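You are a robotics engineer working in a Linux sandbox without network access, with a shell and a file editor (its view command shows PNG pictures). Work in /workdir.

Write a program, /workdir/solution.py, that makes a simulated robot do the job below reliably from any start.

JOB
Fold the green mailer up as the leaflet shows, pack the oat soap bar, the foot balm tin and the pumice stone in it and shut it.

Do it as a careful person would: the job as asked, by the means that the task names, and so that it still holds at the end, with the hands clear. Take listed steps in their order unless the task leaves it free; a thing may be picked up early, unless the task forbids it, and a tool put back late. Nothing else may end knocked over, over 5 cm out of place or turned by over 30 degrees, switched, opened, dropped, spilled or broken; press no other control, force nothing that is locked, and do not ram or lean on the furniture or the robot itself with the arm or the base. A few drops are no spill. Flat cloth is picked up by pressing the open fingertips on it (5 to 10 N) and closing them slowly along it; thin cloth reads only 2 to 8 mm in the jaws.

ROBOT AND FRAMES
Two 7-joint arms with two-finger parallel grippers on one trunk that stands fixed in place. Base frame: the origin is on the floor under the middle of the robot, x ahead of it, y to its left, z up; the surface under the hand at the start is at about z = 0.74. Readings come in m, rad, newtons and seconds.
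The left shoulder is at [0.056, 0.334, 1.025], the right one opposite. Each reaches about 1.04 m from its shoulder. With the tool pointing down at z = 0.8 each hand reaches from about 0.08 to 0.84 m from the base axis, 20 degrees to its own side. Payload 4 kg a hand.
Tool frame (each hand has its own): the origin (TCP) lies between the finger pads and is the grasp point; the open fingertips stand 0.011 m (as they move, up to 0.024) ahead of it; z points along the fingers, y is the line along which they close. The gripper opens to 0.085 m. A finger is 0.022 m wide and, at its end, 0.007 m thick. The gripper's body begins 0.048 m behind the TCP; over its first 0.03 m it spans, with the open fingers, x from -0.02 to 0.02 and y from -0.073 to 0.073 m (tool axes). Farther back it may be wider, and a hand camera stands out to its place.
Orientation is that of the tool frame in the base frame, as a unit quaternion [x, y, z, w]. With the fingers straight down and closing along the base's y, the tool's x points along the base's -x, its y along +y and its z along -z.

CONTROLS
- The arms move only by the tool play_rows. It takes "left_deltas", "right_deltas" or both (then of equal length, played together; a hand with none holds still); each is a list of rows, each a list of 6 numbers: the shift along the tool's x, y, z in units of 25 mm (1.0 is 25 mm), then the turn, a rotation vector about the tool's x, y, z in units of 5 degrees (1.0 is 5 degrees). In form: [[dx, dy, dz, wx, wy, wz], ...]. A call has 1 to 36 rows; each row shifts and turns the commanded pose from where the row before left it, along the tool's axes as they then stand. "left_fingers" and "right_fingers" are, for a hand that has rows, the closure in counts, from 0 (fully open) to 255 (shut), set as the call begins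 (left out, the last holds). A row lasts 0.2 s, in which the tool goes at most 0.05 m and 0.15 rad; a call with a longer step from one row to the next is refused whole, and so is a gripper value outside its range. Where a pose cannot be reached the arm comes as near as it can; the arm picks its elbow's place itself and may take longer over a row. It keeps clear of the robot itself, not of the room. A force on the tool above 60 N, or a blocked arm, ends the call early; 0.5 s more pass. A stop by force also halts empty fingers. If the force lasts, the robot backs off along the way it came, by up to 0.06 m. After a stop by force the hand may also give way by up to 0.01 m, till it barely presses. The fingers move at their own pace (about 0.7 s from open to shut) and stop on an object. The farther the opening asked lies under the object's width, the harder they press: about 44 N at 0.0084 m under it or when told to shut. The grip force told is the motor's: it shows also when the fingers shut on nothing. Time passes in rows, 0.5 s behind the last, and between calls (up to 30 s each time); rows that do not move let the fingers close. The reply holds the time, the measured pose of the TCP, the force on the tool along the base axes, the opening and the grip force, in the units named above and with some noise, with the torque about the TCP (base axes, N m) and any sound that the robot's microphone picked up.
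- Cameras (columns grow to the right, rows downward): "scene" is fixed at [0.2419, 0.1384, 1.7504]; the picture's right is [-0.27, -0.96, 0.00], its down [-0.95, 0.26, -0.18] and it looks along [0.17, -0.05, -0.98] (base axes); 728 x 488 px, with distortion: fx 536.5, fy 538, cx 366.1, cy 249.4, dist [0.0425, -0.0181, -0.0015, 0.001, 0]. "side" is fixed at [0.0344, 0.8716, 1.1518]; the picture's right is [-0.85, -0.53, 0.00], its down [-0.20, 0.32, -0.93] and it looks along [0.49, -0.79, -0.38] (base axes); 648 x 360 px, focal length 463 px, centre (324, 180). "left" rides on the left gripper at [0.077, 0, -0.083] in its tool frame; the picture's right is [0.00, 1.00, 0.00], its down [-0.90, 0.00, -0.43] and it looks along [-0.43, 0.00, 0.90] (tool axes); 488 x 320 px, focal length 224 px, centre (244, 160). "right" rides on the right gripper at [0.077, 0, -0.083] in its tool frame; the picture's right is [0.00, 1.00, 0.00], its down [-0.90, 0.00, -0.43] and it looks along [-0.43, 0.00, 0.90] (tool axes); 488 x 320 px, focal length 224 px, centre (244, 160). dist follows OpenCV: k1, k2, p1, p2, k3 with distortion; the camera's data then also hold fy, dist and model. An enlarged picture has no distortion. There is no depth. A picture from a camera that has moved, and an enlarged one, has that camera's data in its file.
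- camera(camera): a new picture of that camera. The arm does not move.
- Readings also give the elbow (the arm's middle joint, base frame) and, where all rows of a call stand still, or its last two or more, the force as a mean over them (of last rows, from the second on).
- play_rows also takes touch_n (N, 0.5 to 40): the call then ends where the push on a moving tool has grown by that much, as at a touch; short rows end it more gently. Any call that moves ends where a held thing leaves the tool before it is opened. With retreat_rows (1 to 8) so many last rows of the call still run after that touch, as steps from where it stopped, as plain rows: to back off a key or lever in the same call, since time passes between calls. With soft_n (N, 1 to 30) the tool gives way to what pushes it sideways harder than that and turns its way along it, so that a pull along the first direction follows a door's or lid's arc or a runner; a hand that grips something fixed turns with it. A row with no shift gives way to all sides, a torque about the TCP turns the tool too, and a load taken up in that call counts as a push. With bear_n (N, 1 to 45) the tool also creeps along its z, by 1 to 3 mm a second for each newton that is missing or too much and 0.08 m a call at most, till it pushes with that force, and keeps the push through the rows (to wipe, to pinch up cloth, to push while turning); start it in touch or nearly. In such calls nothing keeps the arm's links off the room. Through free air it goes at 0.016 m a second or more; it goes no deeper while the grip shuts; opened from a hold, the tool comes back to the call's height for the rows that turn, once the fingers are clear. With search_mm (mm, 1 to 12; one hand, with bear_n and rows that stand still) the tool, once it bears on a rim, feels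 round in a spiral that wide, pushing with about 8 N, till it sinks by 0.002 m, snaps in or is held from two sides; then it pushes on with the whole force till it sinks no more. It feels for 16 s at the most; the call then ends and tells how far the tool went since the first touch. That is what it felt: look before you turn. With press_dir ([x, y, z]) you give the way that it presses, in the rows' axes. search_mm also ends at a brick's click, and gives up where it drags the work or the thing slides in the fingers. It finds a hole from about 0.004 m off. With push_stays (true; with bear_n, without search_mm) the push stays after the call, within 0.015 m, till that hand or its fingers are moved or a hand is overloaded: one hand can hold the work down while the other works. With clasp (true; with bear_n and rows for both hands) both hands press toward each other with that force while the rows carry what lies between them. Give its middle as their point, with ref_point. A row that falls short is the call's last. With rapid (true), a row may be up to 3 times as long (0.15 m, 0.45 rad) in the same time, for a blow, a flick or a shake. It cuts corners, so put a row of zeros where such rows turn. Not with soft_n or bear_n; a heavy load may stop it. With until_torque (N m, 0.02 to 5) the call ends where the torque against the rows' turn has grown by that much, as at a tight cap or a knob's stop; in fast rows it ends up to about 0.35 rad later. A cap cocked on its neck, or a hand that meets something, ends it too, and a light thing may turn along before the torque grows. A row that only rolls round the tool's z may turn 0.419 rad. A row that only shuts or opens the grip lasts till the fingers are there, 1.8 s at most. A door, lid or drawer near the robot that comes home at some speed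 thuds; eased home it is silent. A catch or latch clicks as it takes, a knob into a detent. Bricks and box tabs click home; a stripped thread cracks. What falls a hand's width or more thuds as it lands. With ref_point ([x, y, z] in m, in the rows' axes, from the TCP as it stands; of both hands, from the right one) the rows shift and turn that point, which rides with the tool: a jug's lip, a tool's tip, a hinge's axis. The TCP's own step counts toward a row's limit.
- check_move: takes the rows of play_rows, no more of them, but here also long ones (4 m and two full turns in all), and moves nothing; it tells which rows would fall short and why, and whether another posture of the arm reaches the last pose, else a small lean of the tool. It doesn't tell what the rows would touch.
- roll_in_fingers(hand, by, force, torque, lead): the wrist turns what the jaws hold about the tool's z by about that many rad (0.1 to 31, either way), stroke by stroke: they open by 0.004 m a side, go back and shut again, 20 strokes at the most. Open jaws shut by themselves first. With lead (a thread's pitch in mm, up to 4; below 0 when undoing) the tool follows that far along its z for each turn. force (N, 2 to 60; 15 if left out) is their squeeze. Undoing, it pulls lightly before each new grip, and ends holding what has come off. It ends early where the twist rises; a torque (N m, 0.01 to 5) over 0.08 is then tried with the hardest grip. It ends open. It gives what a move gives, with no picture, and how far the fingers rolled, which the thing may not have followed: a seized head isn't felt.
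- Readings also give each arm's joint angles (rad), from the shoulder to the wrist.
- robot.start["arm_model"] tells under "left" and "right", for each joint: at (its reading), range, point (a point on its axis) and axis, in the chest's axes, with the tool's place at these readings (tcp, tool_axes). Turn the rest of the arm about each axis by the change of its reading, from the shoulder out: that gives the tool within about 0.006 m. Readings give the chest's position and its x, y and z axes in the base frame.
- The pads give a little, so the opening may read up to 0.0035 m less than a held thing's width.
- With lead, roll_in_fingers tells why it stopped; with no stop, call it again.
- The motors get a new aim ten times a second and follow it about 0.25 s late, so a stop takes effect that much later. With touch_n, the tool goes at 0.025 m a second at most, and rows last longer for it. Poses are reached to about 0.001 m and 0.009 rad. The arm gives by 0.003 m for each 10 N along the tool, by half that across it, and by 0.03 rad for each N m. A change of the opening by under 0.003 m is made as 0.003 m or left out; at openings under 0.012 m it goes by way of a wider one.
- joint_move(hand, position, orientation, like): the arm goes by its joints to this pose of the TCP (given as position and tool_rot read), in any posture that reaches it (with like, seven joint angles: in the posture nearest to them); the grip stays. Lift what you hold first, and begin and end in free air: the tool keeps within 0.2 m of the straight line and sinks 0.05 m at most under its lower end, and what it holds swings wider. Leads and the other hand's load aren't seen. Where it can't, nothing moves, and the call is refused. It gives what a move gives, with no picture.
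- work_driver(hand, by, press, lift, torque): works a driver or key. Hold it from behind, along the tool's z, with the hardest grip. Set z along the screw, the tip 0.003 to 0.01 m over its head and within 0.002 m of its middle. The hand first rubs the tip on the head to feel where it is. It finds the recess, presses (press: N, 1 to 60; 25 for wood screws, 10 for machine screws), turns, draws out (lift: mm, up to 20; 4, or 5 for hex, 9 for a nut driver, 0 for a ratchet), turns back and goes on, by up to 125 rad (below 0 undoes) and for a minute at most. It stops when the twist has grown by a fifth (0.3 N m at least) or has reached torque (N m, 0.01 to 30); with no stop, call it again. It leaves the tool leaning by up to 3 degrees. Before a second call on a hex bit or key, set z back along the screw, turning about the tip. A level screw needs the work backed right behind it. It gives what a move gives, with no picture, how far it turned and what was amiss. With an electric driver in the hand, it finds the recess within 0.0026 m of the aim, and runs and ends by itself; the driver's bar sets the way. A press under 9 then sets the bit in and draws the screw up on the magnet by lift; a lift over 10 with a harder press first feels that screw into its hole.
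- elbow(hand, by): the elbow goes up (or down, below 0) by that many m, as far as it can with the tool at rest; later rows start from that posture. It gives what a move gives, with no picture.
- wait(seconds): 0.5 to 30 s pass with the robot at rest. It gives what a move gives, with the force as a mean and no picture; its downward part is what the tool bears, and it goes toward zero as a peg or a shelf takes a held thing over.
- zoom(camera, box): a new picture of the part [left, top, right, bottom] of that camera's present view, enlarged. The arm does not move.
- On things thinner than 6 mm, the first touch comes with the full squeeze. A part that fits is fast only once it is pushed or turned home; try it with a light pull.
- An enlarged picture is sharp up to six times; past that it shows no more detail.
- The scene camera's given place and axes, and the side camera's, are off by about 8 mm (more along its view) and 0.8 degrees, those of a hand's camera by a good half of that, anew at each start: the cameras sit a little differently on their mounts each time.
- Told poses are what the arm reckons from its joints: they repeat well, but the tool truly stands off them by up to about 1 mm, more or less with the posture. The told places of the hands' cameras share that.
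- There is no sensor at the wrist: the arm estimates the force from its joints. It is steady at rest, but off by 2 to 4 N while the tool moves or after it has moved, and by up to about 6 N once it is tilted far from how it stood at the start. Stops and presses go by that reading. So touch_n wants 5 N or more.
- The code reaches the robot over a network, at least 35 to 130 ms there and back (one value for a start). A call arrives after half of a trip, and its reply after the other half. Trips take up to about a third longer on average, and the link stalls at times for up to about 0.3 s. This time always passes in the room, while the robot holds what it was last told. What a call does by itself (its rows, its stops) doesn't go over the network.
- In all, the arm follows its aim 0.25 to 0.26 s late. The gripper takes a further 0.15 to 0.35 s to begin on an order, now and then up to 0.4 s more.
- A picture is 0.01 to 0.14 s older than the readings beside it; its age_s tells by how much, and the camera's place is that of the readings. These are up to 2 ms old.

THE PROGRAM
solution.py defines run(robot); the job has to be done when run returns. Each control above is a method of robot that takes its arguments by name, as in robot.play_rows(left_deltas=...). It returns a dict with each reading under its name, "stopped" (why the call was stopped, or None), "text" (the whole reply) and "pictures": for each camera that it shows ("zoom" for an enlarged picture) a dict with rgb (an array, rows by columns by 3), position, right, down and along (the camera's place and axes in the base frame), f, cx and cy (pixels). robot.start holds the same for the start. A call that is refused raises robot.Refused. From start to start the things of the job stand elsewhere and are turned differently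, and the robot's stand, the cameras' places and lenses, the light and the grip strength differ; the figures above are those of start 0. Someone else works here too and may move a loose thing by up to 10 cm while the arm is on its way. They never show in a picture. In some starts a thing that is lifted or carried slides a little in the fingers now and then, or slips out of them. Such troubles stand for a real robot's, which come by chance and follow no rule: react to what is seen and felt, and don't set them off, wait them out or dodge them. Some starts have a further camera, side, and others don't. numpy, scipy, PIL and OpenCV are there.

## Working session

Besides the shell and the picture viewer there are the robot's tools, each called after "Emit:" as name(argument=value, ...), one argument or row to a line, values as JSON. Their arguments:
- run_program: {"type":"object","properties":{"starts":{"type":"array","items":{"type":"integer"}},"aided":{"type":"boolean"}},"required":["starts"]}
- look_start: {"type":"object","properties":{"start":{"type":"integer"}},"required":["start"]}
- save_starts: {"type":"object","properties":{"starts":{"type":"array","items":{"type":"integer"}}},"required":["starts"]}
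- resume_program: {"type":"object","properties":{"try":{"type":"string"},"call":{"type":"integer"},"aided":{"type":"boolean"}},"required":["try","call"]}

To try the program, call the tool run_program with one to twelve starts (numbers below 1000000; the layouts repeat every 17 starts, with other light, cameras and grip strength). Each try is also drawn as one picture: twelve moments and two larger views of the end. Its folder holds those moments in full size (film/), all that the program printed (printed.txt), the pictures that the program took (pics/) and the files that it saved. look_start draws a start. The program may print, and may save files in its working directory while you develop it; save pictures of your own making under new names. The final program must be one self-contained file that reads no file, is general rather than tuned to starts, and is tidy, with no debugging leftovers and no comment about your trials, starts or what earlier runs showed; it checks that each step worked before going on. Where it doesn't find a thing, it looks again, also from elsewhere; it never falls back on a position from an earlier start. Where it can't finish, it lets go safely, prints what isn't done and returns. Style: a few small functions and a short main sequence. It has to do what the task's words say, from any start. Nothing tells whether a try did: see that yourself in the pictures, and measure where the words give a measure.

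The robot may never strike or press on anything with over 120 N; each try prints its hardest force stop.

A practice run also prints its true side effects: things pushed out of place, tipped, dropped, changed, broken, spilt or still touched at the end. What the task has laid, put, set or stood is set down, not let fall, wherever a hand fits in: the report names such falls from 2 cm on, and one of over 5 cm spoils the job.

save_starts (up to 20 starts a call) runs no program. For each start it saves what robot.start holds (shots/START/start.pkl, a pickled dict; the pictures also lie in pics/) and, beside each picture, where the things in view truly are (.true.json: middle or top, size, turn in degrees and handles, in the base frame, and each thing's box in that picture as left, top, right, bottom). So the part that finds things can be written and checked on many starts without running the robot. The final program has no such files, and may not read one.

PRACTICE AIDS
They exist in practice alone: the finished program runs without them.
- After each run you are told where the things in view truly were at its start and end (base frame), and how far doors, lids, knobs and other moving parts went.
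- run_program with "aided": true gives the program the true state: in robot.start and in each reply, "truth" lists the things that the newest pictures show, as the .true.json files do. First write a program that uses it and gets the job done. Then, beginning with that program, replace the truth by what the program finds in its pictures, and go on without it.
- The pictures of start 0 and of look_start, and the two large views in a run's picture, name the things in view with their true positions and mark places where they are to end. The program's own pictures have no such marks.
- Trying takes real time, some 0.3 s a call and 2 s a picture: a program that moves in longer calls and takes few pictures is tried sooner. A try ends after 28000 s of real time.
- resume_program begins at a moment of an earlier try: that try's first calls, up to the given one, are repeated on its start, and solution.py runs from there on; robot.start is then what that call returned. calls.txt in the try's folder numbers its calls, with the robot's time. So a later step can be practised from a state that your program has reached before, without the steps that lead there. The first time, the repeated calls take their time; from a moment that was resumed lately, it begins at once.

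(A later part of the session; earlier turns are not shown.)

```bash
cd /workdir && cat src/c_rig.py src/d_fold.py
```

```text
# ---------------------------------------------------------------- moving the hands

def pose(place, R, point=TIP):
    """The tool pose that puts a point of the tool at a place."""
    return np.array(place, float) - R @ point, R


def spin_and_lean(side, R):
    """A tool's turn about the vertical, within that wrist's own range, and its lean as a rotation vector."""
    axis = np.cross([0, 0, -1], R[:, 2])
    lean = axis / max(np.linalg.norm(axis), 1e-9) * np.arctan2(np.linalg.norm(axis), -R[2, 2])
    upright = Rotation.from_rotvec(-lean).as_matrix() @ R @ DOWN
    least = -60 if side == LEFT else -270
    return (np.degrees(np.arctan2(upright[1, 0], upright[0, 0])) - least) % 360 + least, lean


def fine_path(side, poses, step, turn):
    """The poses after the first, filled in so that none is more than a step and a turn from the one before."""
    path = []
    for (p0, R0), (p1, R1) in zip(poses, poses[1:]):
        (spin0, lean0), (spin1, lean1) = spin_and_lean(side, R0), spin_and_lean(side, R1)
        angle = np.hypot(spin1 - spin0, np.degrees(np.linalg.norm(lean1 - lean0)))
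        count = max(1, int(np.ceil(max(np.linalg.norm(p1 - p0) / step, angle / turn) - 1e-3)))
        while True:
            shares = np.arange(count + 1) / count
            turns = [Rotation.from_rotvec(lean0 + t * (lean1 - lean0)).as_matrix() @ aim(spin0 + t * (spin1 - spin0)) for t in shares]
            if max(Rotation.from_matrix(a.T @ b).magnitude() for a, b in zip(turns, turns[1:])) < 0.145:
                break
            count += 1
        path += [(p0 + t * (p1 - p0), R) for t, R in zip(shares[1:], turns[1:])]
    return path


def rows(poses):
    return [np.r_[R0.T @ (p1 - p0) / 25, Rotation.from_matrix(R0.T @ R1).as_rotvec(degrees=True) / 5].tolist()
            for (p0, R0), (p1, R1) in zip(poses, poses[1:])]


class Rig:
    """The two hands, moved by poses in the box frame, and what is known about the mailer."""

    def __init__(self, robot):
        self.robot, self.reply = robot, robot.start
        self.goal = {side: measured(self.reply, side) for side in HAND}
        self.state = defaultdict(float)
        self.springy = set()
        self.table = None

    def local(self, p, R):
        origin, B = box_frame(self.state)
        return B.T @ (p - origin), B.T @ R

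    def world(self, p, R):
        origin, B = box_frame(self.state)
        return origin + B @ p, B @ R

    def shifted(self, side, x, y, z):
        p, R = self.local(*self.goal[side])
        return p + (x, y, z), R

    def gap(self, side):
        return 1000 * self.reply[HAND[side] + '_finger_gap']

    def posture(self, side, target):
        """Goes to a pose with the elbow out and the wrist in the middle of its range."""
        p, R = self.world(*target)
        spin = np.radians(spin_and_lean(side, R)[0])
        like = [-0.7, 1.2, -1.5, 2.1, 1.25, 1.35, 1.77 - spin] if side == LEFT else [0.5, 1.2, -1.2, 1.3, 1.1, 1.35, 1.57 + spin]
        self.reply = self.robot.joint_move(hand=HAND[side], position=(p / 1000).tolist(), like=[float(q) for q in like],
                                           orientation=Rotation.from_matrix(R).as_quat().tolist())
        if self.reply['stopped']:
            self.goal[side] = measured(self.reply, side)
            raise Failed(self.reply['stopped'])
        self.goal[side] = p, R

    def move(self, ways, gaps=None, step=44, turn=8, still=0, **options):
        """Plays the hands' ways together. The openings are set as the move begins."""
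        gaps = gaps or {}
        paths = {side: fine_path(side, [self.goal[side]] + ([self.world(*p) for p in ways.get(side, [])] or [self.goal[side]]), step, turn)
                 for side in {*ways, *gaps}}
        count = max(map(len, paths.values())) + still
        paths = {side: path + path[-1:] * (count - len(path)) for side, path in paths.items()}
        fingers = {HAND[side] + '_fingers': round(255 * (1 - gap / 85)) for side, gap in gaps.items()}
        return self.play(paths, fingers, options)

    def play(self, paths, fingers, options, hitches=0):
        """Returns False if the move ended at a touch that was asked for."""
        deltas = {HAND[side] + '_deltas': rows([self.goal[side]] + path[:36]) for side, path in paths.items()}
        self.reply = self.robot.play_rows(**deltas, **fingers, **options)
        stopped = self.reply['stopped'] or ''
        if stopped or 'out of reach' in self.reply['text']:
            self.goal.update({side: measured(self.reply, side) for side in paths})
            if 'touch_n' in options and 'as was asked' in self.reply['text']:
                return False
            if hitches > 1 or stopped and 'left the tool' not in self.reply['text']:
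                raise Failed(stopped or 'a pose is out of reach')
            row = re.search(r'stopped in row (\d+)', self.reply['text'])
            rest = {side: path[int(row[1]) - 1 if row else min(len(path), 36) - 1:] for side, path in paths.items()}
            paths = {side: fine_path(side, [self.goal[side]] + path, 45, 8.3) for side, path in rest.items()}
            count = max(map(len, paths.values()))
            return self.play({side: p[:1] * (count - len(p)) + p for side, p in paths.items()}, {}, options, hitches + 1)
        self.goal.update({side: path[:36][-1] for side, path in paths.items()})
        rest = {side: path[36:] for side, path in paths.items() if len(path) > 36}
        return self.play(rest, {}, options, hitches) if rest else True

    def go(self, side, way=(), gap=None, **options):
        return self.move({side: way}, None if gap is None else {side: gap}, **options)

    def views(self, sides=HAND):
        return [View(side, self.robot.camera(camera=HAND[side])['pictures'][HAND[side]], self.reply, self.state) for side in sides]

    def settle(self, angles):
        """Notes creases that are held at known angles from now on."""
        self.state.update(angles)
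        self.springy -= set(angles)

    def look(self, expected=None, sides=HAND):
        """Finds the mailer's place and its free creases' angles anew; expected gives those that were just moved."""
        expected, views = expected or {}, self.views(sides)
        self.springy |= set(expected)
        spread = {'x': 10, 'y': 10, 'yaw': 4, **{name: 15 if name in expected else 5 for name in self.springy}}
        guesses = [defaultdict(float, {**self.state, **angles}) for angles in ([expected, {}] if expected else [{}])]
        state, share = min((fit(views, guess, spread) for guess in guesses), key=lambda found: clash(views, found[0]))
        if share < 0.6:
            state, share = min((fit(views, guess, spread) for guess in likely_places(views, guesses[0])),
                               key=lambda found: clash(views, found[0]))
        if share < 0.4:
            raise Failed('the mailer is not seen as it should be')
        self.state = state
        return views

    def arrive(self, ways, gaps=None, expected=None):
        """Moves, looks, and follows the mailer if it is not where it was thought to be."""
        self.move(ways, gaps)
        self.look(expected)
        for _ in range(3):
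            if all(np.linalg.norm(self.world(*way[-1])[0] - self.goal[side][0]) < 10 for side, way in ways.items()):
                break
            self.move({side: way[-1:] for side, way in ways.items()})
            self.look()

    def let_go(self):
        """Frees whatever the hands hold and draws them back and up."""
        self.move({}, {side: min(self.gap(side) + 14, 85) for side in HAND}, still=2)
        ways = {}
        for side in HAND:
            p, R = self.local(*self.goal[side])
            ways[side] = [(p - 60 * R[:, 2], R), (p - 60 * R[:, 2] + (0, 0, max(0, 160 - p[2])), R)]
        self.move(ways, step=20)


# ---------------------------------------------------------------- finding the blank and laying it square

def above(rig, x, y, z, spin):
    """A hand that points straight down, given in the base frame."""
    return rig.local(np.array([x, y, z], float), aim(spin))


def survey(rig):
    """Finds the blank, the tray and the leaflet, and calibrates both hand cameras on the blank."""
    rig.posture(LEFT, above(rig, 430, 330, 1060, 0))
    rig.posture(RIGHT, above(rig, 430, -130, 1060, 0))
    cameras = {(side, i): 5 if i < 3 else 0.5 for side in HAND for i in range(6)}
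    for shift in 0, 60, -40:
        views = []
        for spin, left, right in (0, 330, -130), (90, 190, -90):
            rig.move({LEFT: [above(rig, 440 + shift, left, 1045, spin)], RIGHT: [above(rig, 440 + shift, right, 1045, -spin)]}, {LEFT: 85, RIGHT: 85})
            views += rig.views()
        rig.state.update(find_blank(views[2:], rig.state))
        x, y, _ = rig.world(np.array([0, 40, 0]), DOWN)[0].clip((380, 100, 0), (480, 230, 0))
        for spin, ahead in (90, 0), (-20, 30):
            rig.move({side: [above(rig, x + ahead, y - 130 * side, 930, -spin * side)] for side in HAND})
            views += rig.views()
        state, share = fit(views, rig.state, {'x': 30, 'y': 30, 'yaw': 8, **cameras}, (24, 24, 12, 12, 6, 6, 4, 4, 3, 3))
        if share > 0.9:
            rig.state, rig.table = state, Table(views[:4], state)
            return
    raise Failed('the flat blank is not found')


def flat_outline():
    corners = np.vstack([points for points, _ in slabs(defaultdict(float))])[:, :2]
    return (corners[RIM_FROM] + RIM_SHARE * (corners[RIM_TO] - corners[RIM_FROM]))[::2]


def work_place(table):
    """Where to fold: x while the lid still lies flat, x after that, and y. The fingers need room at the edges."""
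    work = max(440, table.edge + 145)
    outline = np.vstack([flat_outline(), [(-50, 303), (0, 303), (255, -20), (255, 20)]])
    x, y = np.meshgrid(np.arange(table.edge + 65, work + 1, 5), np.arange(215, 400, 5))
    room = np.minimum(table.room(outline, x, y, -90), table.room(outline[outline[:, 1] < 112], 0 * x + work, y, -90))
    cost = (work - x) + 2 * y + 50 * (5 - room).clip(0)
    return x.flat[cost.argmin()], work, y.flat[cost.argmin()]


def next_place(table, state, goal):
    """The next x, y and yaw on the blank's way to the goal, clear of the tray and the leaflet."""
    outline, steps = flat_outline(), np.arange(-150, 151, 10)
    turn = np.clip(-90 - state['yaw'], -26, 26)
    x, y = np.meshgrid(goal[0] + steps, goal[1] + steps)
    cost = np.hypot(x - goal[0], y - goal[1]) + 5 * (table.edge + 25 + 125 * abs(cos(state['yaw'] + turn)) - x).clip(0)
    room = table.room(outline, state['x'], state['y'], state['yaw'])
    for t in 0.25, 0.5, 0.75, 1:
        there = table.room(outline, state['x'] + t * (x - state['x']), state['y'] + t * (y - state['y']), state['yaw'] + t * turn)
        cost += 10 * (min(room + 15 * t, 10 + abs(turn) / 3) - there).clip(0)
    return x.flat[cost.argmin()], y.flat[cost.argmin()], state['yaw'] + turn


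def square_up(rig):
    """Both hands press on the side walls and slide and turn the blank until its lid points away from the robot."""
    def pressing(side, z, x=None, y=None, yaw=None):
        origin, B = box_frame(rig.state if x is None else {'x': x, 'y': y, 'yaw': yaw})
        R = aim(-30) if side == RIGHT else aim(30)
        lean = rot('z', -90) @ (rot('x', 12) @ rot('y', 18) if side == RIGHT else rot('y', -8)) @ rot('z', 90)
        return rig.local(*pose(origin + B @ (125 * side, 0, z), lean @ R))

    goal = np.array(work_place(rig.table))[[0, 2]]
    for _ in range(12):
        rig.arrive({side: [rig.shifted(side, 0, 0, 20), pressing(side, 80)] for side in HAND}, {LEFT: 0, RIGHT: 0})
        start = np.array([rig.state[k] for k in ('x', 'y', 'yaw')])
        if np.linalg.norm(start[:2] - goal) < 8 and abs(start[2] + 90) < 3:
            return
        end = np.array(next_place(rig.table, rig.state, goal))
        way = (end - start) * (1, 1, 1.35)
        count = int(max(abs(way[2]) / 4, np.linalg.norm(way[:2]) / 12)) + 1
        rig.move({side: [pressing(side, 12)] for side in HAND})
        rig.move({side: [pressing(side, -5)] + [pressing(side, -5, *start + way * i / count) for i in range(1, count + 1)] for side in HAND}, step=12)
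        rig.state.update(zip(('x', 'y', 'yaw'), end))
    raise Failed('the blank does not come square')


# ---------------------------------------------------------------- folding the box

class Crease:
    """Tool poses for the panels beyond one crease of the floor, with the jaws across that crease."""

    def __init__(self, turn, offset, length, along=0, side=0):
        self.turn, self.offset, self.length, self.along = rot('z', turn), offset, length, along
        self.flip, self.rolls = side or 1, -side or 1

    def at(self, u, z, lean, roll=0, yaw=0, point=None):
        """u outward from the crease and z up, the wrist leaning outward; by default for the outer pad's corner."""
        point = np.array(point or (9 * self.rolls, -25, reach(50))) * (self.flip, self.flip, 1)
        R = rot('z', yaw * self.rolls) @ aim(0 if self.flip > 0 else 180, lean, roll * self.rolls)
        return pose(self.turn @ (self.along, -self.offset - u, z), self.turn @ R, point)

    def under(self, angle, inset, lean, roll=24, yaw=2):
        """The pad's corner so far under the free edge of the panels, raised to that angle."""
        radius = self.length - inset
        return self.at(radius * cos(angle), radius * sin(angle) - 1, lean, roll, yaw)

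    def hover(self):
        return [self.at(self.length + 10, z, 4) for z in (70, 10)]

    def landed(self):
        return self.at(self.length + 10, -1.5, 4, yaw=-2)

    def scoop(self, inset, angles):
        """The pad presses on the cut edge, lifts it by friction and rolls its corner under it."""
        return [self.under(angle, inset, 4, roll, -2) for angle, roll in zip((0, 0) + angles, (0, 0, 0, 10, 24))]


def holding(side, x, y, front, out):
    """The way of a hand that comes from its own side to hold the floor down, and its pose as it presses."""
    R = aim(90 - 150 * side, front, side * out)
    return [pose((x, y, 12), R, TIP + (0, 0, 60)), pose((x, y, 12), R)], pose((x, y, -6), R)


def raise_back(rig):
    """Lifts the lid's far edge and swings it well past upright, as the card springs back."""
    crease, R = Crease(180, 54, 214.5, 25), aim(0, 33, 20)
    for side in HAND:
        rig.posture(side, pose((150 * side, 0, 200), aim(90 - 90 * side)))
    rig.arrive({LEFT: crease.hover()[:1], RIGHT: [pose((20, -42, 60), R)]}, {LEFT: 50})
    for attempt in range(3):
        rig.move({LEFT: crease.hover(), RIGHT: [pose((20, -42, 12 if attempt == 0 else -3), R)]})
        rig.move({LEFT: [crease.landed()], RIGHT: [pose((20, -42, -3), R)]}, step=5)
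        rig.look()
        rig.go(LEFT, crease.scoop(5 + 2 * attempt, (2, 4, 7)) + [crease.under(11, 3, 16, 24, 0), crease.under(16, 1, 27)], step=6, turn=5)
        up = [crease.under(a, 1 + (a - 24) / 9, 27) for a in (24, 30, 36, 42)]
        up += [crease.under(*k) for k in ((48, 6, 28, 22, 2), (54, 14, 30, 15, 0), (60, 22, 30, 8, 0))]
        over = [crease.under(a, 25, 25 - 0.3 * (a - 68), 0, 0) for a in (*range(68, 133, 8), *range(124, 63, -6))]
        rig.go(LEFT, up + over + [crease.under(64, -30, 25, 0, 0)], step=27)
        rig.go(LEFT, [pose((-30, 150, 275), aim(180))])
        rig.look({'back': 58, 'lid': 6, 'tuck': 2})
        if rig.state['back'] > 40:
            break
    else:
        raise Failed('the back wall does not rise')
    ahead = work_place(rig.table)[1] - rig.state['x']
    if ahead > 5:
        rig.go(RIGHT, [rig.shifted(RIGHT, *box_frame(rig.state)[1].T @ (ahead, 0, 0))], step=12)
        rig.state['x'] += ahead
        rig.look()


def raise_front(rig):
    crease = Crease(0, 54, 58, 28)
    way, press = holding(LEFT, 0, 25, 10, 35)
    rig.move({LEFT: [pose((-30, 120, 270), aim(180)), pose((-60, 0, 230), aim(210, 5, -20)), *way],
              RIGHT: [rig.shifted(RIGHT, 0, -10, 30), *crease.hover()]}, {LEFT: 0, RIGHT: 50})
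    for attempt in range(3):
        rig.move({LEFT: [press], RIGHT: [crease.landed()]}, step=5)
        rig.look()
        rig.go(RIGHT, crease.scoop(9 + 2 * attempt, (6, 10, 15)) + [crease.under(17, 9, 20, 24, 0), crease.under(20, 9, 40)], step=5, turn=6)
        swing = [crease.under(a, 12, 42, 15, 0) for a in (42, 55, 68, *range(80, 131, 10), *range(120, 49, -10))]
        rig.go(RIGHT, [crease.under(30, 11, 42), *swing, crease.under(45, -25, 42, 15, 0)], step=12)
        rig.look({'front': 66})
        if rig.state['front'] > 45:
            return
        rig.go(RIGHT, crease.hover())
    raise Failed('the front wall does not rise')


def fold_ears(rig, side, leave):
    """One hand holds the floor while the other sweeps the two ears of its side inwards."""
    def tip(end, x, y, z, out, front=0):
        return pose((side * x, end * y, z), aim(90 - 90 * side, front * (end > 0), side * out))

    way, press = holding(LEFT, -65, 5, 15, 28) if side == RIGHT else holding(RIGHT, 48, -8, 2, 22)
    rig.move({side: leave[side] + [tip(-1, 150, 102, 40, 38)], -side: leave[-side] + way}, {LEFT: 0, RIGHT: 0})
    rig.go(-side, [press], step=6)
    rig.look()
    for end, ear in (-1, 'front ear'), (1, 'back ear'):
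        at, back = (lambda *k: tip(end, *k)), end > 0
        rig.go(side, [at(160, -20, 80, 30), at(170, 70, 45, 38), at(150, 102, 30, 38)] * back + [at(116, 100, 16, 38)])
        rig.go(side, [at(116, 80, 16, 36), at(114, 60, 18, 32, 8), at(108, 42, 22, 20 + 8 * back, 22), at(92, 30, 24, 10, 24),
                      at(74, 31, 23, 0, 22), at(57, 43 + 4 * back, 22 - 3 * back, 0, 12)], step=10)
        rig.go(side, [at(74, 31, 26, 0, 18), at(92, 24, 30, 10, 20), at(110, 5, 40, 15, 15), at(130, 0, 70, 25, 10)], step=12)
        rig.look({(ear, side): 78})
        if rig.state[ear, side] < 50:
            raise Failed(f'the {HAND[side]} {ear} is not folded in')


def fold_right_ears(rig):
    fold_ears(rig, RIGHT, {RIGHT: [rig.shifted(RIGHT, 30, -10, 10)], LEFT: [rig.shifted(LEFT, 0, 0, 15)]})


def fold_left_ears(rig):
    fold_ears(rig, LEFT, {LEFT: [rig.shifted(LEFT, -30, -10, 50), pose((-160, -40, 90), aim(200, 10, -35))],
                          RIGHT: [pose((110, -5, 110), aim(-30, 10, 22))]})


def at_right_ears(x, back, gap):
    return pose((x, 11, 14), aim(90, 35), (0, 0, reach(gap) + back))


def stand_walls(rig):
    """The left hand draws the front and back walls upright by their ears; the right pinches its ears together."""
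    def jaws(x, y, z, front, gap):
        return pose((x, y, z), aim(180, front, -14), (0, 0, reach(gap)))

    rig.arrive({LEFT: [jaws(-105, 12, 110, -7, 85), jaws(-92, 12, 80, -7, 85)],
                RIGHT: [rig.shifted(RIGHT, 15, -5, 75), pose((125, -45, 110), aim(20, 20, 20)), pose((120, -70, 110), aim(90, 30, 10))]},
               {LEFT: 85, RIGHT: 0})
    rig.go(LEFT, [jaws(-92, 12, 63.5, -7, 85), jaws(-91, -5, 62, -7, 85), jaws(-91, -5, 57, 0, 85)], step=6, turn=4)
    for x, y, z, front, gap in (-90, 0, 54, 4, 62), (-89, 6, 50, 9, 44), (-88, 6, 45, 13, 26), (-87, 7, 39.5, 15, 14):
        rig.go(LEFT, [jaws(x, y, z, front, gap)], gap, still=1)
    rig.look({'front': 89, 'back': 88, **{(ear, s): 86 for ear in ('front ear', 'back ear') for s in HAND}})
    if min(rig.state['front'], rig.state['back']) < 78:
        raise Failed('the front and back walls do not stand upright')
    rig.go(RIGHT, [at_right_ears(88, 75, 28), at_right_ears(88, 50, 28)], 28)
    rig.go(RIGHT, [at_right_ears(88, 0, 28)], step=12)
    rig.go(RIGHT, [at_right_ears(85, 0, 3)], 0, still=3)


def lift_side(rig, side, leave):
    """Scoops a side wall off the table and bends it enough to stay clear of it."""
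    crease = Crease(90 * side, 88.3, 120.2, 0, side)
    for attempt in range(3):
        rig.go(side, leave * (attempt == 0) + crease.hover(), 50)
        rig.look()
        rig.go(side, [crease.landed()], step=5)
        rig.go(side, crease.scoop(6 + 2 * attempt, (2.9, 4.8, 7.2)) + [crease.under(11, 6, 18, 24, 0), crease.under(15, 6, 34)], step=5, turn=6)
        up = [crease.under(23, 8, 40), crease.under(33, 10, 40), crease.under(44, 10, 40, 16), crease.under(54, 10, 38, 15, 0)]
        rig.go(side, up + [crease.under(a, inset, 40, 15, 0) for a, inset in ((44, 10), (33, 10), (24, 6), (20, -25), (30, -50))], step=20)
        rig.look({('outer', side): 26, ('top', side): 2, ('inner', side): 2})
        if rig.state['outer', side] > 15:
            return
    raise Failed(f'the {HAND[side]} wall does not rise')


def roll_side(rig, side):
    """Pushes the side wall upright, rolls its inner half over the ears and pinches it until the tabs click."""
    crease = Crease(90 * side, 88.3, 120.2, -5 * side, side)

    def pad(u, z, lean, gap):
        return crease.at(u, z, lean, 15, point=(0, gap / 2, reach(gap)))

    rig.go(side, [pad(150, 60, 48, 0), pad(135, 22, 48, 0)], 0)
    rig.go(side, [pad(100, 20, 48, 0)] + [pad(86 * cos(a), 86 * sin(a), 48 - (a - 20) / 3.5, 0) for a in (20, 32, 44, 56, 66)], step=15)
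    rig.go(side, [pad(11, 92, 30, 48)], 48, still=1)
    rig.go(side, [pad(-10, 96, 27, 48), pad(-31, 85, 20, 48), pad(-42, 65, 10, 48), pad(-44, 49, 4, 48), pad(-43, 36, 0, 48)], step=9)
    heard = ''
    for u, z, gap in (-33.5, 30, 36), (-21.5, 26, 24), (-12.5, 25, 15), (-8.5, 25, 10), (-7.5, 25, 8):
        rig.go(side, [pad(u, z, 0, gap)], gap, still=1 + (gap == 8))
        heard += rig.reply['text']
    rig.go(side, [pad(-7.5, 20, 0, 8)], step=2.5)
    if 'click' not in heard + rig.reply['text']:
        raise Failed(f'the tabs of the {HAND[side]} wall do not click')
    rig.settle({('outer', side): 90, ('top', side): 85, ('inner', side): 95, ('front ear', side): 90, ('back ear', side): 90})


def roll_left_wall(rig):
    lift_side(rig, LEFT, [rig.shifted(LEFT, -12, -12, 50)])
    roll_side(rig, LEFT)


def roll_right_wall(rig):
    rig.go(RIGHT, gap=24, still=2)
    rig.go(RIGHT, [at_right_ears(87, 0, 24), at_right_ears(88, 75, 24)], step=25)
    lift_side(rig, RIGHT, [pose((150, -40, 90), aim(60, 20, 15))])
    roll_side(rig, RIGHT)
    rig.settle({'front': 89, 'back': 90})


def finish_box(rig):
    """Both hands slide the box to where the right one can pack it, then press the wall tops flat."""
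    grips = {side: rig.shifted(side, 0, 0, 4) for side in HAND}
    rig.move({side: [grips[side]] for side in HAND}, step=4)
    rig.state.update(y=max(210, rig.state['y'] - 110), yaw=-90)
    rig.move({side: [grips[side]] for side in HAND}, step=12, turn=2)
    rig.move({}, {LEFT: 22, RIGHT: 22}, still=2)
    rig.move({side: [rig.shifted(side, 0, -20, 75)] for side in HAND})
    rig.look()
    for side in RIGHT, LEFT:
        top = lambda z: pose((84 * side, 0, z), aim(90, 15))
        rig.go(side, [top(80), top(66)], 0)
        rig.go(side, [top(52)], step=3, still=1)
        rig.go(side, [top(100)])
        rig.settle({('top', side): 88, ('inner', side): 92})
```

```bash
cd /workdir && cat src/e_pack.py dev/layer.py dev/mk.py dev/dry.py dev/arm.py
```

```text
# ---------------------------------------------------------------- packing

def at_lid(side, x, height, depth, point, tilt=20, yaw=0, angle=0):
    """A hand that comes from its side: a point of it at x, so high up the lid and so deep in front of it."""
    lid = rot('x', angle)
    R = lid @ rot('z', side * yaw) @ aim(90 - 90 * side, 0, side * (90 - tilt))
    return pose((0, 54.1, 59.4) + lid @ (side * x, -depth, height), R, point)


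def hold_lid(rig):
    """The left hand holds the box by its upright lid."""
    rig.arrive({LEFT: [pose((-170, -20, 110), aim(120, 15, -20)), at_lid(LEFT, 150, 65, 0, TIP)]}, {LEFT: 36})
    rig.go(LEFT, [at_lid(LEFT, 64, 65, 0, TIP)])
    rig.go(LEFT, gap=0, still=4)
    if rig.gap(LEFT) < 1.2:
        raise Failed('the lid is not in the fingers')


def floor_under(rig, place):
    """How high over the table a thing lies there: on the tray, in the box or on the table itself."""
    x, y, _ = rig.local(np.r_[place[:2], TABLE], DOWN)[0]
    return 3 if abs(x) < 85 and abs(y) < 55 else 4 * (rig.table.to_tray[tuple(cells(place))] == 0)


def locate(rig, name, last):
    """Looks for a thing where it was last seen, then from other places and farther afield."""
    box = np.array([rig.state['x'], rig.state['y']])
    for around, z, spin in ((last, 930, -90), (last, 980, -20), ((last + box) / 2, 1000, -90), (box - (40, 0), 1000, 0), (last, 1050, -130)):
        x, y = around[:2] + rot('z', spin)[:2, 0] * 25
        rig.go(RIGHT, [rig.shifted(RIGHT, 0, 0, 20), above(rig, x, y, z, spin)], 85)
        views = rig.views([RIGHT])
        found = find_thing(name, views, rig.state, around, 240, 4)
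        if found is not None:
            return found
    raise Failed(f'the {name} is not found')


def pick(rig, name, depth, lean, last):
    """Grips a thing so deep below its top, across its width; returns the place it is taken from."""
    width, height = THINGS[name][:2]

    def grip(place, up):
        spin = (place[2] + 160) % 180 - 160 if lean else -90
        R = rot('z', spin - 90) @ aim(90, lean)
        z = TABLE + floor_under(rig, place) + height - depth + up
        return rig.local(*pose((*place[:2], z), R, (0, 0, reach(width))))

    place = locate(rig, name, last)
    for _ in range(6):
        p, R = grip(place, 85)
        rig.go(RIGHT, [(p - 40 * R[:, 0], R)], 85)
        seen = find_thing(name, rig.views([RIGHT]), rig.state, place, 150, floor_under(rig, place))
        if seen is None or np.linalg.norm(seen[:2] - place[:2]) > 15:
            place = locate(rig, name, place[:2]) if seen is None else seen
            continue
        place = seen
        rig.go(RIGHT, [grip(place, 40)], width + 18, still=1)
        rig.go(RIGHT, [grip(place, 0)], step=15)
        rig.go(RIGHT, gap=width - 5, still=4)
        if holds(rig, name):
            rig.go(RIGHT, [grip(place, 35)], step=20)
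            if holds(rig, name):
                return place
        rig.go(RIGHT, gap=width + 18, still=2)
        rig.go(RIGHT, [grip(place, 60)])
    raise Failed(f'the {name} cannot be picked up')


def holds(rig, name):
    return abs(rig.gap(RIGHT) - THINGS[name][0] + 0.5) < 3 and rig.reply['right_gripper_force'] > 6


def put_in(rig, name, x, y, depth, lean):
    """Carries a thing to that place on the box's floor and sets it down; False if it is lost on the way."""
    width, height = THINGS[name][:2]
    R = aim(90, lean) if lean else aim(0)

    def at(dx, dy, up):
        return pose((x + dx, y + dy, 3 + height - depth + up), R, (0, 0, reach(width)))

    for way, step in (([at(190 - x, -15, 40), at(150 - x, -10, 80), at(0, -5 * bool(lean), 80)], 44),
                      ([at(0, 0, up) for up in (50, 30, 15, 6, 0 if lean else 2)], 44)):
        rig.go(RIGHT, way, step=step)
        if not holds(rig, name):
            return False
    rig.go(RIGHT, gap=width + 4, still=3)
    rig.go(RIGHT, [rig.shifted(RIGHT, 0, -4, 30 if lean else 80)], step=15)
    return True


def push_aside(rig, side, width, lean):
    """The shut fingers push a bar from the middle of the floor towards a side wall."""
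    def behind(x, z):
        return pose((side * (x - width - 12.5), 3, z), aim(90, lean))

    rig.go(RIGHT, [behind(19 + width / 2, 34)], 0, still=2)
    rig.go(RIGHT, [behind(19 + width / 2, 9), behind(71 + side, 9)], step=12, still=2)
    rig.go(RIGHT, [behind(62, 9), behind(62, 90)], step=20)


def in_box(rig, name, views):
    """The box-frame x and y of a thing that lies in the box, or None."""
    found = find_thing(name, views, rig.state, (rig.state['x'], rig.state['y']), 90, 3)
    if found is not None:
        x, y, _ = rig.local(np.r_[found[:2], TABLE], DOWN)[0]
        if abs(x) < 65 and abs(y) < 35:
            return x, y


def pack(rig):
    """The two bars go to the side walls, leaving room for the lid's wings; the tin goes between them."""
    inner_edges = []
    for name, side in ('pumice stone', LEFT), ('oat soap bar', RIGHT), ('foot balm tin', 0):
        width, last = THINGS[name][0], rig.table.tray
        x, y, depth, lean = (22 * side, 3, 17, 14) if side else (np.mean(inner_edges), -14, 10, 0)
        for _ in range(4):
            last = pick(rig, name, depth, lean, last)[:2]
            if put_in(rig, name, x, y, depth, lean):
                break
        else:
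            raise Failed(f'the {name} keeps slipping out')
        if side:
            push_aside(rig, side, width, lean)
        found = in_box(rig, name, rig.look())
        if found is None:
            raise Failed(f'the {name} is not seen in the box')
        inner_edges.append(found[0] - side * width / 2)


# ---------------------------------------------------------------- shutting the lid

WEDGE = {RIGHT: (65, 16), LEFT: (57, 14)}
SLANT = aim(90, 18, 30)


def at_wing(side, x, depth, gap, height=84, angle=0):
    """The front finger's pad at x and so deep in front of the lid, the other finger behind the lid."""
    return at_lid(side, x, height, depth, (11, -side * gap / 2, reach(gap)), 12, 6, angle)


def wedge(side, angle=0):
    """The jaws hold the lid and its folded wing between them."""
    x, gap = WEDGE[side]
    return at_wing(side, x, gap - 1.8, gap, angle=angle)


def fold_wing(rig, side, leave):
    rig.go(side, leave + [at_wing(side, 150, -24, 36), at_wing(side, 112, -18, 36, 78)], 36)
    round_the_crease = [at_wing(side, 78.7 + 33 * cos(a), 33 * sin(a) - 8, 36, 78) for a in (0, 20, 40, 60, 80)]
    rig.go(side, round_the_crease + [at_wing(side, 76, 26, 36, 80), at_wing(side, WEDGE[side][0], 21, 36)], step=9)
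    rig.go(side, [wedge(side)], WEDGE[side][1], still=3)


def corner_on(R, normal):
    """The point of the shut fingertips that meets a face with this outward normal."""
    x, y, _ = np.clip(-4 * R.T @ normal, -1, 1)
    return TIP + (11 * x, 7 * y, 0)


def on_tuck(lid, angle, radius, off=0, R=SLANT, x=-40):
    """The shut fingertips on the tuck flap's outside, so far from its crease, for those angles of lid and flap."""
    along, normal = rot('x', lid + angle)[:, 2], rot('x', lid + angle)[:, 1]
    crease = np.array([x, 54.1, 59.4]) + 104.8 * rot('x', lid)[:, 2]
    return pose(crease + radius * along + (1.5 + off) * normal, R, corner_on(R, normal))


def on_lid(angle, off=0):
    lid = rot('x', angle)
    return pose((-10, 54.1, 59.4) + lid @ (0, 1.5 + off, 92), SLANT, corner_on(SLANT, (0, 0, 1)))


def bend_tuck(rig):
    R = aim(0, 10, 15)
    flap = lambda angle, off=0: on_tuck(0, angle, 38, off, R, 0)
    rig.go(RIGHT, [rig.shifted(RIGHT, 0, -10, 90), pose((0, 30, 250), R), pose((0, 80, 245), R), flap(0, 20)], 0)
    rig.go(RIGHT, [flap(angle) for angle in range(0, 121, 15)], step=12)
    rig.go(RIGHT, [flap(90), flap(65), flap(58, 10), pose((60, 0, 240), R)], step=20)
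    rig.go(RIGHT, [pose((170, 30, 200), aim(0, 0, 50))])
    rig.look({'tuck': 58})
    if rig.state['tuck'] < 35:
        raise Failed('the tuck flap is not bent')


def fold_wings(rig):
    """Each wing is folded while the other hand holds the lid; both hands end wedging their wing to the lid."""
    flap = rot('x', rig.state['tuck'] - 6)

    def at_tuck(x):
        return pose((x, 54.1, 164.2) + flap @ (0, 0, 18 + x / 5), flap @ aim(0, 0, 78))

    fold_wing(rig, RIGHT, [])
    rig.go(RIGHT, [at_wing(RIGHT, 72, 20, 26)], 26, still=1)
    rig.go(RIGHT, [at_wing(RIGHT, 120, 20, 26)], step=15)
    rig.go(RIGHT, [at_tuck(120)], 32)
    rig.look({('wing', RIGHT): 65})
    if rig.state['wing', RIGHT] < 40:
        raise Failed('the right wing is not folded')
    rig.go(RIGHT, [at_tuck(42)], step=25)
    rig.go(RIGHT, gap=0, still=4)
    if rig.gap(RIGHT) < 1.2:
        raise Failed('the tuck flap is not in the fingers')
    rig.go(LEFT, gap=36, still=2)
    rig.go(LEFT, [at_lid(LEFT, 150, 65, 0, TIP)])
    rig.look()
    fold_wing(rig, LEFT, [])
    rig.go(RIGHT, gap=26, still=2)
    rig.go(RIGHT, [at_tuck(120), at_wing(RIGHT, 120, 19, 26)])
    rig.state['wing', LEFT] = 140
    rig.look({('wing', LEFT): 140})
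    rig.go(RIGHT, [at_wing(RIGHT, 95, 19, 26)])
    rig.go(RIGHT, [at_wing(RIGHT, 68, 19, 26)], step=8)
    rig.go(RIGHT, [wedge(RIGHT)], 16, still=3)


def shut_lid(rig):
    """The lid is lowered until the wings are inside the walls, the flap is tucked in, and the lid is pressed home."""
    rig.move({side: [wedge(side, angle) for angle in range(5, 51, 5)] for side in HAND})
    rig.go(RIGHT, [at_wing(RIGHT, 68, 17, 24, angle=50)], 24, still=1)
    rig.go(RIGHT, [at_wing(RIGHT, x, 17, 24, angle=50) for x in (84, 100, 140)], step=14)
    rig.go(RIGHT, [pose((135, -55, 170), SLANT), pose((40, -50, 195), SLANT)], 0)
    rig.state.update({'lid': 47, ('wing', RIGHT): 88})
    rig.look({'lid': 47, ('wing', RIGHT): 88})
    rig.go(RIGHT, [on_tuck(50, 45, 38, 25)])
    rig.go(RIGHT, [on_tuck(50, *k) for k in ((55, 38), (70, 37), (85, 35), (100, 32), (114, 28))], step=10)
    angles = 54, 58, 62, 65, 68
    rig.move({LEFT: [wedge(LEFT, a) for a in angles], RIGHT: [on_tuck(a, 114, 26) for a in angles]})
    rig.go(RIGHT, [on_tuck(68, 105, 26, 12), on_tuck(68, 105, -20, 12), on_lid(68, 15), on_lid(68)], step=15)
    rig.go(LEFT, [at_wing(LEFT, 60, 13, 24, angle=68)], 24, still=1)
    rig.go(LEFT, [at_wing(LEFT, x, 13, 24, angle=68) for x in (84, 100, 140)], step=14)
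    rig.go(RIGHT, [on_lid(angle) for angle in (72, 76, 80, 84, 88, 91)], step=8)
    rig.go(RIGHT, [on_lid(90, 20)], step=10)
    rig.move({LEFT: [rig.shifted(LEFT, -40, 0, 60)], RIGHT: [pose((30, -60, 150), aim(90, 10, 10))]}, {RIGHT: 85})
    rig.settle({('wing', LEFT): 89, ('wing', RIGHT): 89})
    rig.state.update(lid=90, tuck=90)
    rig.look({'lid': 90, 'tuck': 90})
    if rig.state['lid'] < 85 or rig.state['tuck'] < 84:
        raise Failed('the lid is not shut with its flap inside')


STEPS = (survey, square_up, raise_back, raise_front, fold_right_ears, fold_left_ears, stand_walls, roll_left_wall,
         roll_right_wall, finish_box, hold_lid, pack, bend_tuck, fold_wings, shut_lid)


def run(robot):
    rig = Rig(robot)
    for done, step in enumerate(STEPS):
        try:
            step(rig)
        except (Failed, robot.Refused) as problem:
            print(f'Stopped: {problem}. Not done:', ', '.join(s.__name__.replace('_', ' ') for s in STEPS[done:]))
            try:
                rig.let_go()
            except (Failed, robot.Refused) as problem:
                print(f'The hands are not clear: {problem}')
            return
    print('The mailer is folded, packed and shut.')


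# ================= dev layer (not part of the final program)
import pickle, base64, zlib, sys, time, traceback
np.set_printoptions(precision=1, suppress=True, linewidth=200)
NAMES = {'front wall': 'front', 'back wall': 'back', 'lid': 'lid', 'tuck flap': 'tuck'}
for _s, _h in HAND.items():
    NAMES.update({f'{_h} {a}': (b, _s) for a, b in (('front ear', 'front ear'), ('back ear', 'back ear'), ('outer wall', 'outer'), ('wall top', 'top'), ('inner wall', 'inner'), ('lid wing', 'wing'))})
def short(k): return k if isinstance(k, str) else 'LR'[k[1] > 0] + {'front ear': 'fe', 'back ear': 'be', 'outer': 'o', 'top': 't', 'inner': 'i', 'wing': 'w'}[k[0]]
class Spy:
    def __init__(s, robot):
        s.robot, s.start, s.Refused = robot, robot.start, robot.Refused
        s.n, s.out, s.looks, s.marks, s.pics, s.T, s.fresh, s.calls = FIRST, [], [], {}, [], {}, {}, []
        s.rig = None; s.note(robot.start)
    def note(s, r):
        s.fresh = {t['name'].replace('green mailer ', ''): t for t in r.get('truth') or []}; s.T.update(s.fresh)
    def angles(s): return ' '.join(f"{short(NAMES[n])}={t['now']:.0f}" for n, t in sorted(s.fresh.items()) if n in NAMES and abs(t['now']) > .9)
    def box(s):
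        t = s.fresh.get('green mailer')
        return f"box {t['centre'][0]*1000:.0f},{t['centre'][1]*1000:.0f},{t['yaw']:.0f}" + (f" TILT{t['tilt']}" if t['tilt'] > 1 else '') if t else ''
    def __getattr__(s, name):
        def call(**k):
            s.n += 1; r = getattr(s.robot, name)(**k); s.note(r)
            f = sys._getframe(1)
            while f.f_code.co_name in ('play', 'move', 'go', 'arrive', 'posture', '<listcomp>', 'views', 'look', '_look'): f = f.f_back
            where = f'{f.f_code.co_name}:{f.f_lineno}'
            if name == 'camera':
                p = r['pictures'][k['camera']]
                s.pics.append((s.n, k['camera'], {**p, 'rgb': cv2.imencode('.png', p['rgb'])[1].tobytes()}, {q: v for q, v in s.rig.reply.items() if q.startswith(('left_', 'right_'))}, dict(s.T), where, dict(s.rig.state)))
            else:
                o = f"[{s.n}] {r['t']:.0f}s {where}"
                for side, h in HAND.items():
                    if h + '_deltas' in k or k.get('hand') == h:
                        p, R = s.rig.local(*measured(r, side)); g = r[h + '_finger_gap'] * 1000
                        o += f" |{h[0]} {(p + R[:, 2] * reach(min(g, 85))).round().astype(int).tolist()} F{(box_frame(s.rig.state)[1].T @ r[h + '_force']).round().astype(int).tolist()} g{g:.0f}/{r[h + '_gripper_force']:.0f}"
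                s.out.append(o.replace(', ', ',') + ' | ' + s.box() + ' ' + s.angles())
                s.calls.append((s.n, name, k, {q: v for q, v in r.items() if q.startswith(('left_', 'right_'))}, r.get('truth')))
                for l in r['text'].split('\n'):
                    if not l.startswith(('t:', 'left_', 'right_', 'chest', 'left joints allow', 'right joints allow', 'stops so far')): s.out.append('    > ' + l[:220])
            return r
        return call
_look, _fit, _find = Rig.look, fit, find_thing
SHARE = [0]
def fit(*a, **k):
    st, q = _fit(*a, **k); st['share'] = q; return st, q
def look(self, expected=None, sides=HAND):
    spy = self.robot; before = dict(self.state), set(self.springy); t0 = time.process_time()
    try: return _look(self, expected, sides)
    finally:
        t = spy.T.get('green mailer'); st = self.state
        spy.looks.append((spy.n, before, expected, list(sides), dict(st)))
        e = ''
        if t:
            d = rot('z', -st['yaw'])[:2, :2] @ (np.array([st['x'], st['y']]) - np.array(t['centre'][:2]) * 1000)
            e = f"err {d[0]:.1f},{d[1]:.1f},{st['yaw'] - t['yaw']:.1f} "
        truth = {NAMES[n]: v['now'] for n, v in spy.T.items() if n in NAMES}
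        spy.out.append(f"   LOOK[{spy.n}] {e}q{st['share']:.2f} {time.process_time() - t0:.1f}s " + ' '.join(sorted(f"{short(k)}={st[k]:.0f}/{truth.get(k, -1):.0f}" for k in self.springy)))
Rig.look = look
def find_thing(name, views, state, around, radius, floor):
    f = _find(name, views, state, around, radius, floor); t = SPY.T.get(name)
    SPY.out.append(f"   FIND[{SPY.n}] {name} {f} " + (f"true {np.array(t['centre']) * 1000} {t['yaw']} tilt{t['tilt']}" if t else '')); return f
def run(robot):
    global SPY
    spy = SPY = Spy(robot); rig = spy.rig = Rig(spy); names = [s.__name__ for s in STEPS]
    if RESUME:
        m = pickle.loads(zlib.decompress(base64.b64decode(RESUME)))
        rig.goal, rig.state, rig.springy = m['goal'], defaultdict(float, m['state']), m['springy']
        if m['table']: rig.table = Table.__new__(Table); rig.table.__dict__.update(m['table'])
    result = 'DONE'
    try:
        for step in STEPS[names.index(BEGIN):names.index(END) + 1]:
            spy.marks[step.__name__] = dict(n=spy.n, goal=dict(rig.goal), state=dict(rig.state), springy=set(rig.springy), table=rig.table and dict(rig.table.__dict__))
            spy.out.append('== ' + step.__name__); step(rig)
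        spy.marks['end'] = dict(n=spy.n, goal=dict(rig.goal), state=dict(rig.state), springy=set(rig.springy), table=rig.table and dict(rig.table.__dict__))
    except (Failed, robot.Refused) as problem: result = f'FAILED in {step.__name__} at call {spy.n}: {problem}'
    except Exception: result = 'CRASH ' + traceback.format_exc()[-700:]
    print(result); spy.out.append(result)
    if 'dry' not in robot.start:
        open('log.txt', 'w').write('\n'.join(spy.out) + '\n')
        pickle.dump(dict(looks=spy.looks, marks=spy.marks, pics=spy.pics, calls=spy.calls), open('dump.pkl', 'wb'))
"""mk.py final | mk.py dev [END] | mk.py resume RUNDIR BEGIN [END]"""
import sys,glob,pickle,base64,zlib
src=''.join(open(f).read() for f in sorted(glob.glob('/workdir/src/*.py'))); a=sys.argv[1:]
if a[0]!='final':
    first,res,begin,end=0,None,'survey','shut_lid'
    if a[0]=='dev' and len(a)>1: end=a[1]
    if a[0]=='resume':
        d=glob.glob(f'/workdir/runs/{a[1]}*')[0]; M=pickle.load(open(d+'/dump.pkl','rb'))['marks']; begin=a[2]; m=M.get(begin) or M['end']; first=m['n']
        res=base64.b64encode(zlib.compress(pickle.dumps(m))).decode(); end=a[3] if len(a)>3 else end
        L=open(d+'/calls.txt').read().strip().split('\n'); print(d,'rig call',first,'| calls.txt has',len(L),'lines;',L[0],'|',L[min(first,len(L))-1])
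    src+=open('/workdir/dev/layer.py').read()+f'\nFIRST,RESUME,BEGIN,END={first},{res!r},{begin!r},{end!r}\n'
open('/workdir/solution.py','w').write(src)
"""kinematic dry run of solution.py with clearance report: python3 dev/dry.py [first call to report] [calls to draw]"""
import sys,types; sys.path.insert(0,'/workdir/dev')
from model import *
from arm import Arm
np.set_printoptions(precision=1,suppress=True,linewidth=200)
class Fake:
    def __init__(s):
        D=np.diag([-1.,1,-1]); s.P={'left':[np.array([400,420,1030.]),D.copy(),85],'right':[np.array([400,-50,1030.]),D.copy(),85]}
        s.arm={h:Arm(h) for h in s.P}; s.Q={h:[] for h in s.P}; s.x=400; s.log=[]; s.t=0; s.n=0; s.A={}; s.skip=(); s.start=dict(s.reply(),dry=1); s.first=int(sys.argv[1]) if len(sys.argv)>1 else 0; s.drw=[int(a) for a in sys.argv[2:]]; s.ims=[]; s.dry=True
    def reply(s):
        r={'text':'t:','stopped':None,'t':s.t,'truth':[{'name':'green mailer','centre':[s.x/1000,.22,.741],'yaw':-90,'tilt':0}],'pictures':{}}
        for h,(p,R,g) in s.P.items(): r.update({h+'_position':p/1000,h+'_tool_rot':Rot.from_matrix(R).as_quat(),h+'_finger_gap':g/1000,h+'_force':[0,0,0],h+'_gripper_force':0,h+'_joint angles':[0],h+'_elbow':[0]})
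        return r
    def hands(s):
        B=rot('z',-90); return {h[0].upper():(B.T@(p-[s.x,220,740]),B.T@R,g) for h,(p,R,g) in s.P.items()}
    def play_rows(s,**k):
        s.n+=1; worst={}
        for h in s.P:
            if h+'_fingers' in k: s.P[h][2]=85*(1-k[h+'_fingers']/255)
        n=len(k.get('left_deltas') or k['right_deltas']); s.t+=.2*n+.6
        for i in range(n):
            for h,v in s.P.items():
                if h+'_deltas' in k:
                    d=np.array(k[h+'_deltas'][i]); v[0]=v[0]+v[1]@d[:3]*25; v[1]=v[1]@Rot.from_rotvec(np.radians(d[3:]*5)).as_matrix()
            for h,a in s.arm.items():
                a.q=a.ik(s.P[h][0]/1000,s.P[h][1]); s.Q[h].append(np.r_[a.q,a.fk(a.q)[3][3,2],s.n])
            s.log.append((s.n,s.hands(),dict(s.A)))
            if s.n>=s.first:
                for o in clear(s.hands(),s.A,4,[h[0].upper() for h in s.P if h+'_deltas' in k]):
                    key,val=o.rsplit(' ',1)
                    if key.split('/')[1] not in s.skip and float(val)<worst.get(key,(99,))[0]: worst[key]=(float(val),i)
        if worst: print(f'  call {s.n}/{n} rows:',', '.join(f'{k} {v[0]:.0f}@{v[1]}' for k,v in worst.items()))
        if s.n in s.drw: s.ims.append(np.vstack([draw(s.hands(),s.A,v) for v in('front','side')]))
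        return s.reply()
    def joint_move(s,hand,position,orientation,like):
        s.n+=1; s.t+=3; s.P[hand][0]=np.array(position)*1000; s.P[hand][1]=Rot.from_quat(orientation).as_matrix(); a=s.arm[hand]; a.q=a.ik(s.P[hand][0]/1000,s.P[hand][1],np.array(like),30); return s.reply()
    def __getattr__(s,n): return lambda **k:s.reply()
m=types.ModuleType('m'); exec(open('/workdir/solution.py').read(),m.__dict__)
m.Bot.look=lambda *a,**k:None; m.Bot.joints=lambda s:None
f=Fake(); m.Bot.show=lambda s,tag='',*a:f.n>=f.first and print(f'[{f.n}] {f.t:.0f}s {tag}')
def hint(s,skip='',**A): f.A.update(A); f.skip=skip.split()
m.Bot.hint=hint
if m.Q0 and 'full' not in __import__('os').environ:
    del f.start['dry']; f.x=442; f.start=f.reply(); m.Bot.call=lambda s,name,**k:getattr(s.robot,name)(**k)
    for h,q in m.Q0.items(): f.arm[h].q=np.array(q); f.P[h][0]=np.array(m.CMD[h][0]); f.P[h][1]=np.array(m.CMD[h][1])
    f.A=dict(LoW=90,LWt=90,LiW=90,RoW=90,RWt=90,RiW=90,bW=90,fW=90,lid=0,RfE=90,RbE=90,LfE=90,LbE=90)
m.run(f)
if f.ims: cv2.imwrite('/workdir/dev/a.png',np.hstack(f.ims))
import pickle; pickle.dump(f.log,open('/workdir/dev/log.pkl','wb'))

for h,Q in f.Q.items():
    Q=np.array(Q); Q=Q[Q[:,-1]>=f.first]; print(h,'min',Q.min(0)[:8].round(2).tolist(),'\n   max',Q.max(0)[:8].round(2).tolist(),'j6 min at',Q[Q[:,5].argmin(),-1],'j6 max at',Q[Q[:,5].argmax(),-1],'j4 max at',Q[Q[:,3].argmax(),-1])
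pickle.dump(f.Q,open('/workdir/dev/q.pkl','wb'))
import pickle,numpy as np
from scipy.spatial.transform import Rotation as Rot
S0=pickle.load(open('/workdir/shots/0/start.pkl','rb')); CH=np.array(S0['chest position'])
class Arm:
    def __init__(s,h,st=S0):
        m=st['arm_model'][h]; s.h=h; s.at=np.array(m['at']); s.rng=np.array(m['range']); s.pt=np.array(m['point'])+CH; s.ax=np.array(m['axis']); s.ax/=np.linalg.norm(s.ax,axis=1)[:,None]
        s.tcp=np.array(m['tcp'])+CH; s.R=Rot.from_matrix(np.array(m['tool_axes']).T).as_matrix(); s.q=s.at.copy()
    def fk(s,q):
        R=np.eye(3); t=np.zeros(3); P=[];A=[]
        for i in range(7):
            P.append(R@s.pt[i]+t); A.append(R@s.ax[i]); r=Rot.from_rotvec(s.ax[i]*(q[i]-s.at[i])).as_matrix()
            t=t+R@(s.pt[i]-r@s.pt[i]); R=R@r
        p=R@s.tcp+t; P=np.array(P);A=np.array(A)
        return p,R@s.R,np.vstack([np.cross(A,p-P).T,A.T]),P
    def ik(s,p,R,q=None,n=4,lam=1e-4,bias=None):
        q=(s.q if q is None else q).copy()
        for _ in range(n):
            p0,R0,J,P=s.fk(q); e=np.r_[p-p0,Rot.from_matrix(R@R0.T).as_rotvec()]
            Jp=J.T@np.linalg.inv(J@J.T+lam*np.eye(6)); d=Jp@e
            if bias is not None: d+=(np.eye(7)-Jp@J)@bias(q,P,J)
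            q+=d*min(1,.4/max(abs(d).max(),1e-9))
        return q
    def postures(s,p,R,n=200,seed=0):
        g=np.random.default_rng(seed); out=[]
        for _ in range(n):
            q=s.ik(p,R,g.uniform(s.rng[:,0],s.rng[:,1])*[.5,.7,.6,1,.7,.8,1],30); q=(q+np.pi)%(2*np.pi)-np.pi
            p0,R0,J,P=s.fk(q)
            if np.linalg.norm(p0-p)<1e-3 and np.linalg.norm(R0-R)<.01 and (q>s.rng[:,0]).all() and (q<s.rng[:,1]).all(): out.append((q,P[3]))
        return out
```

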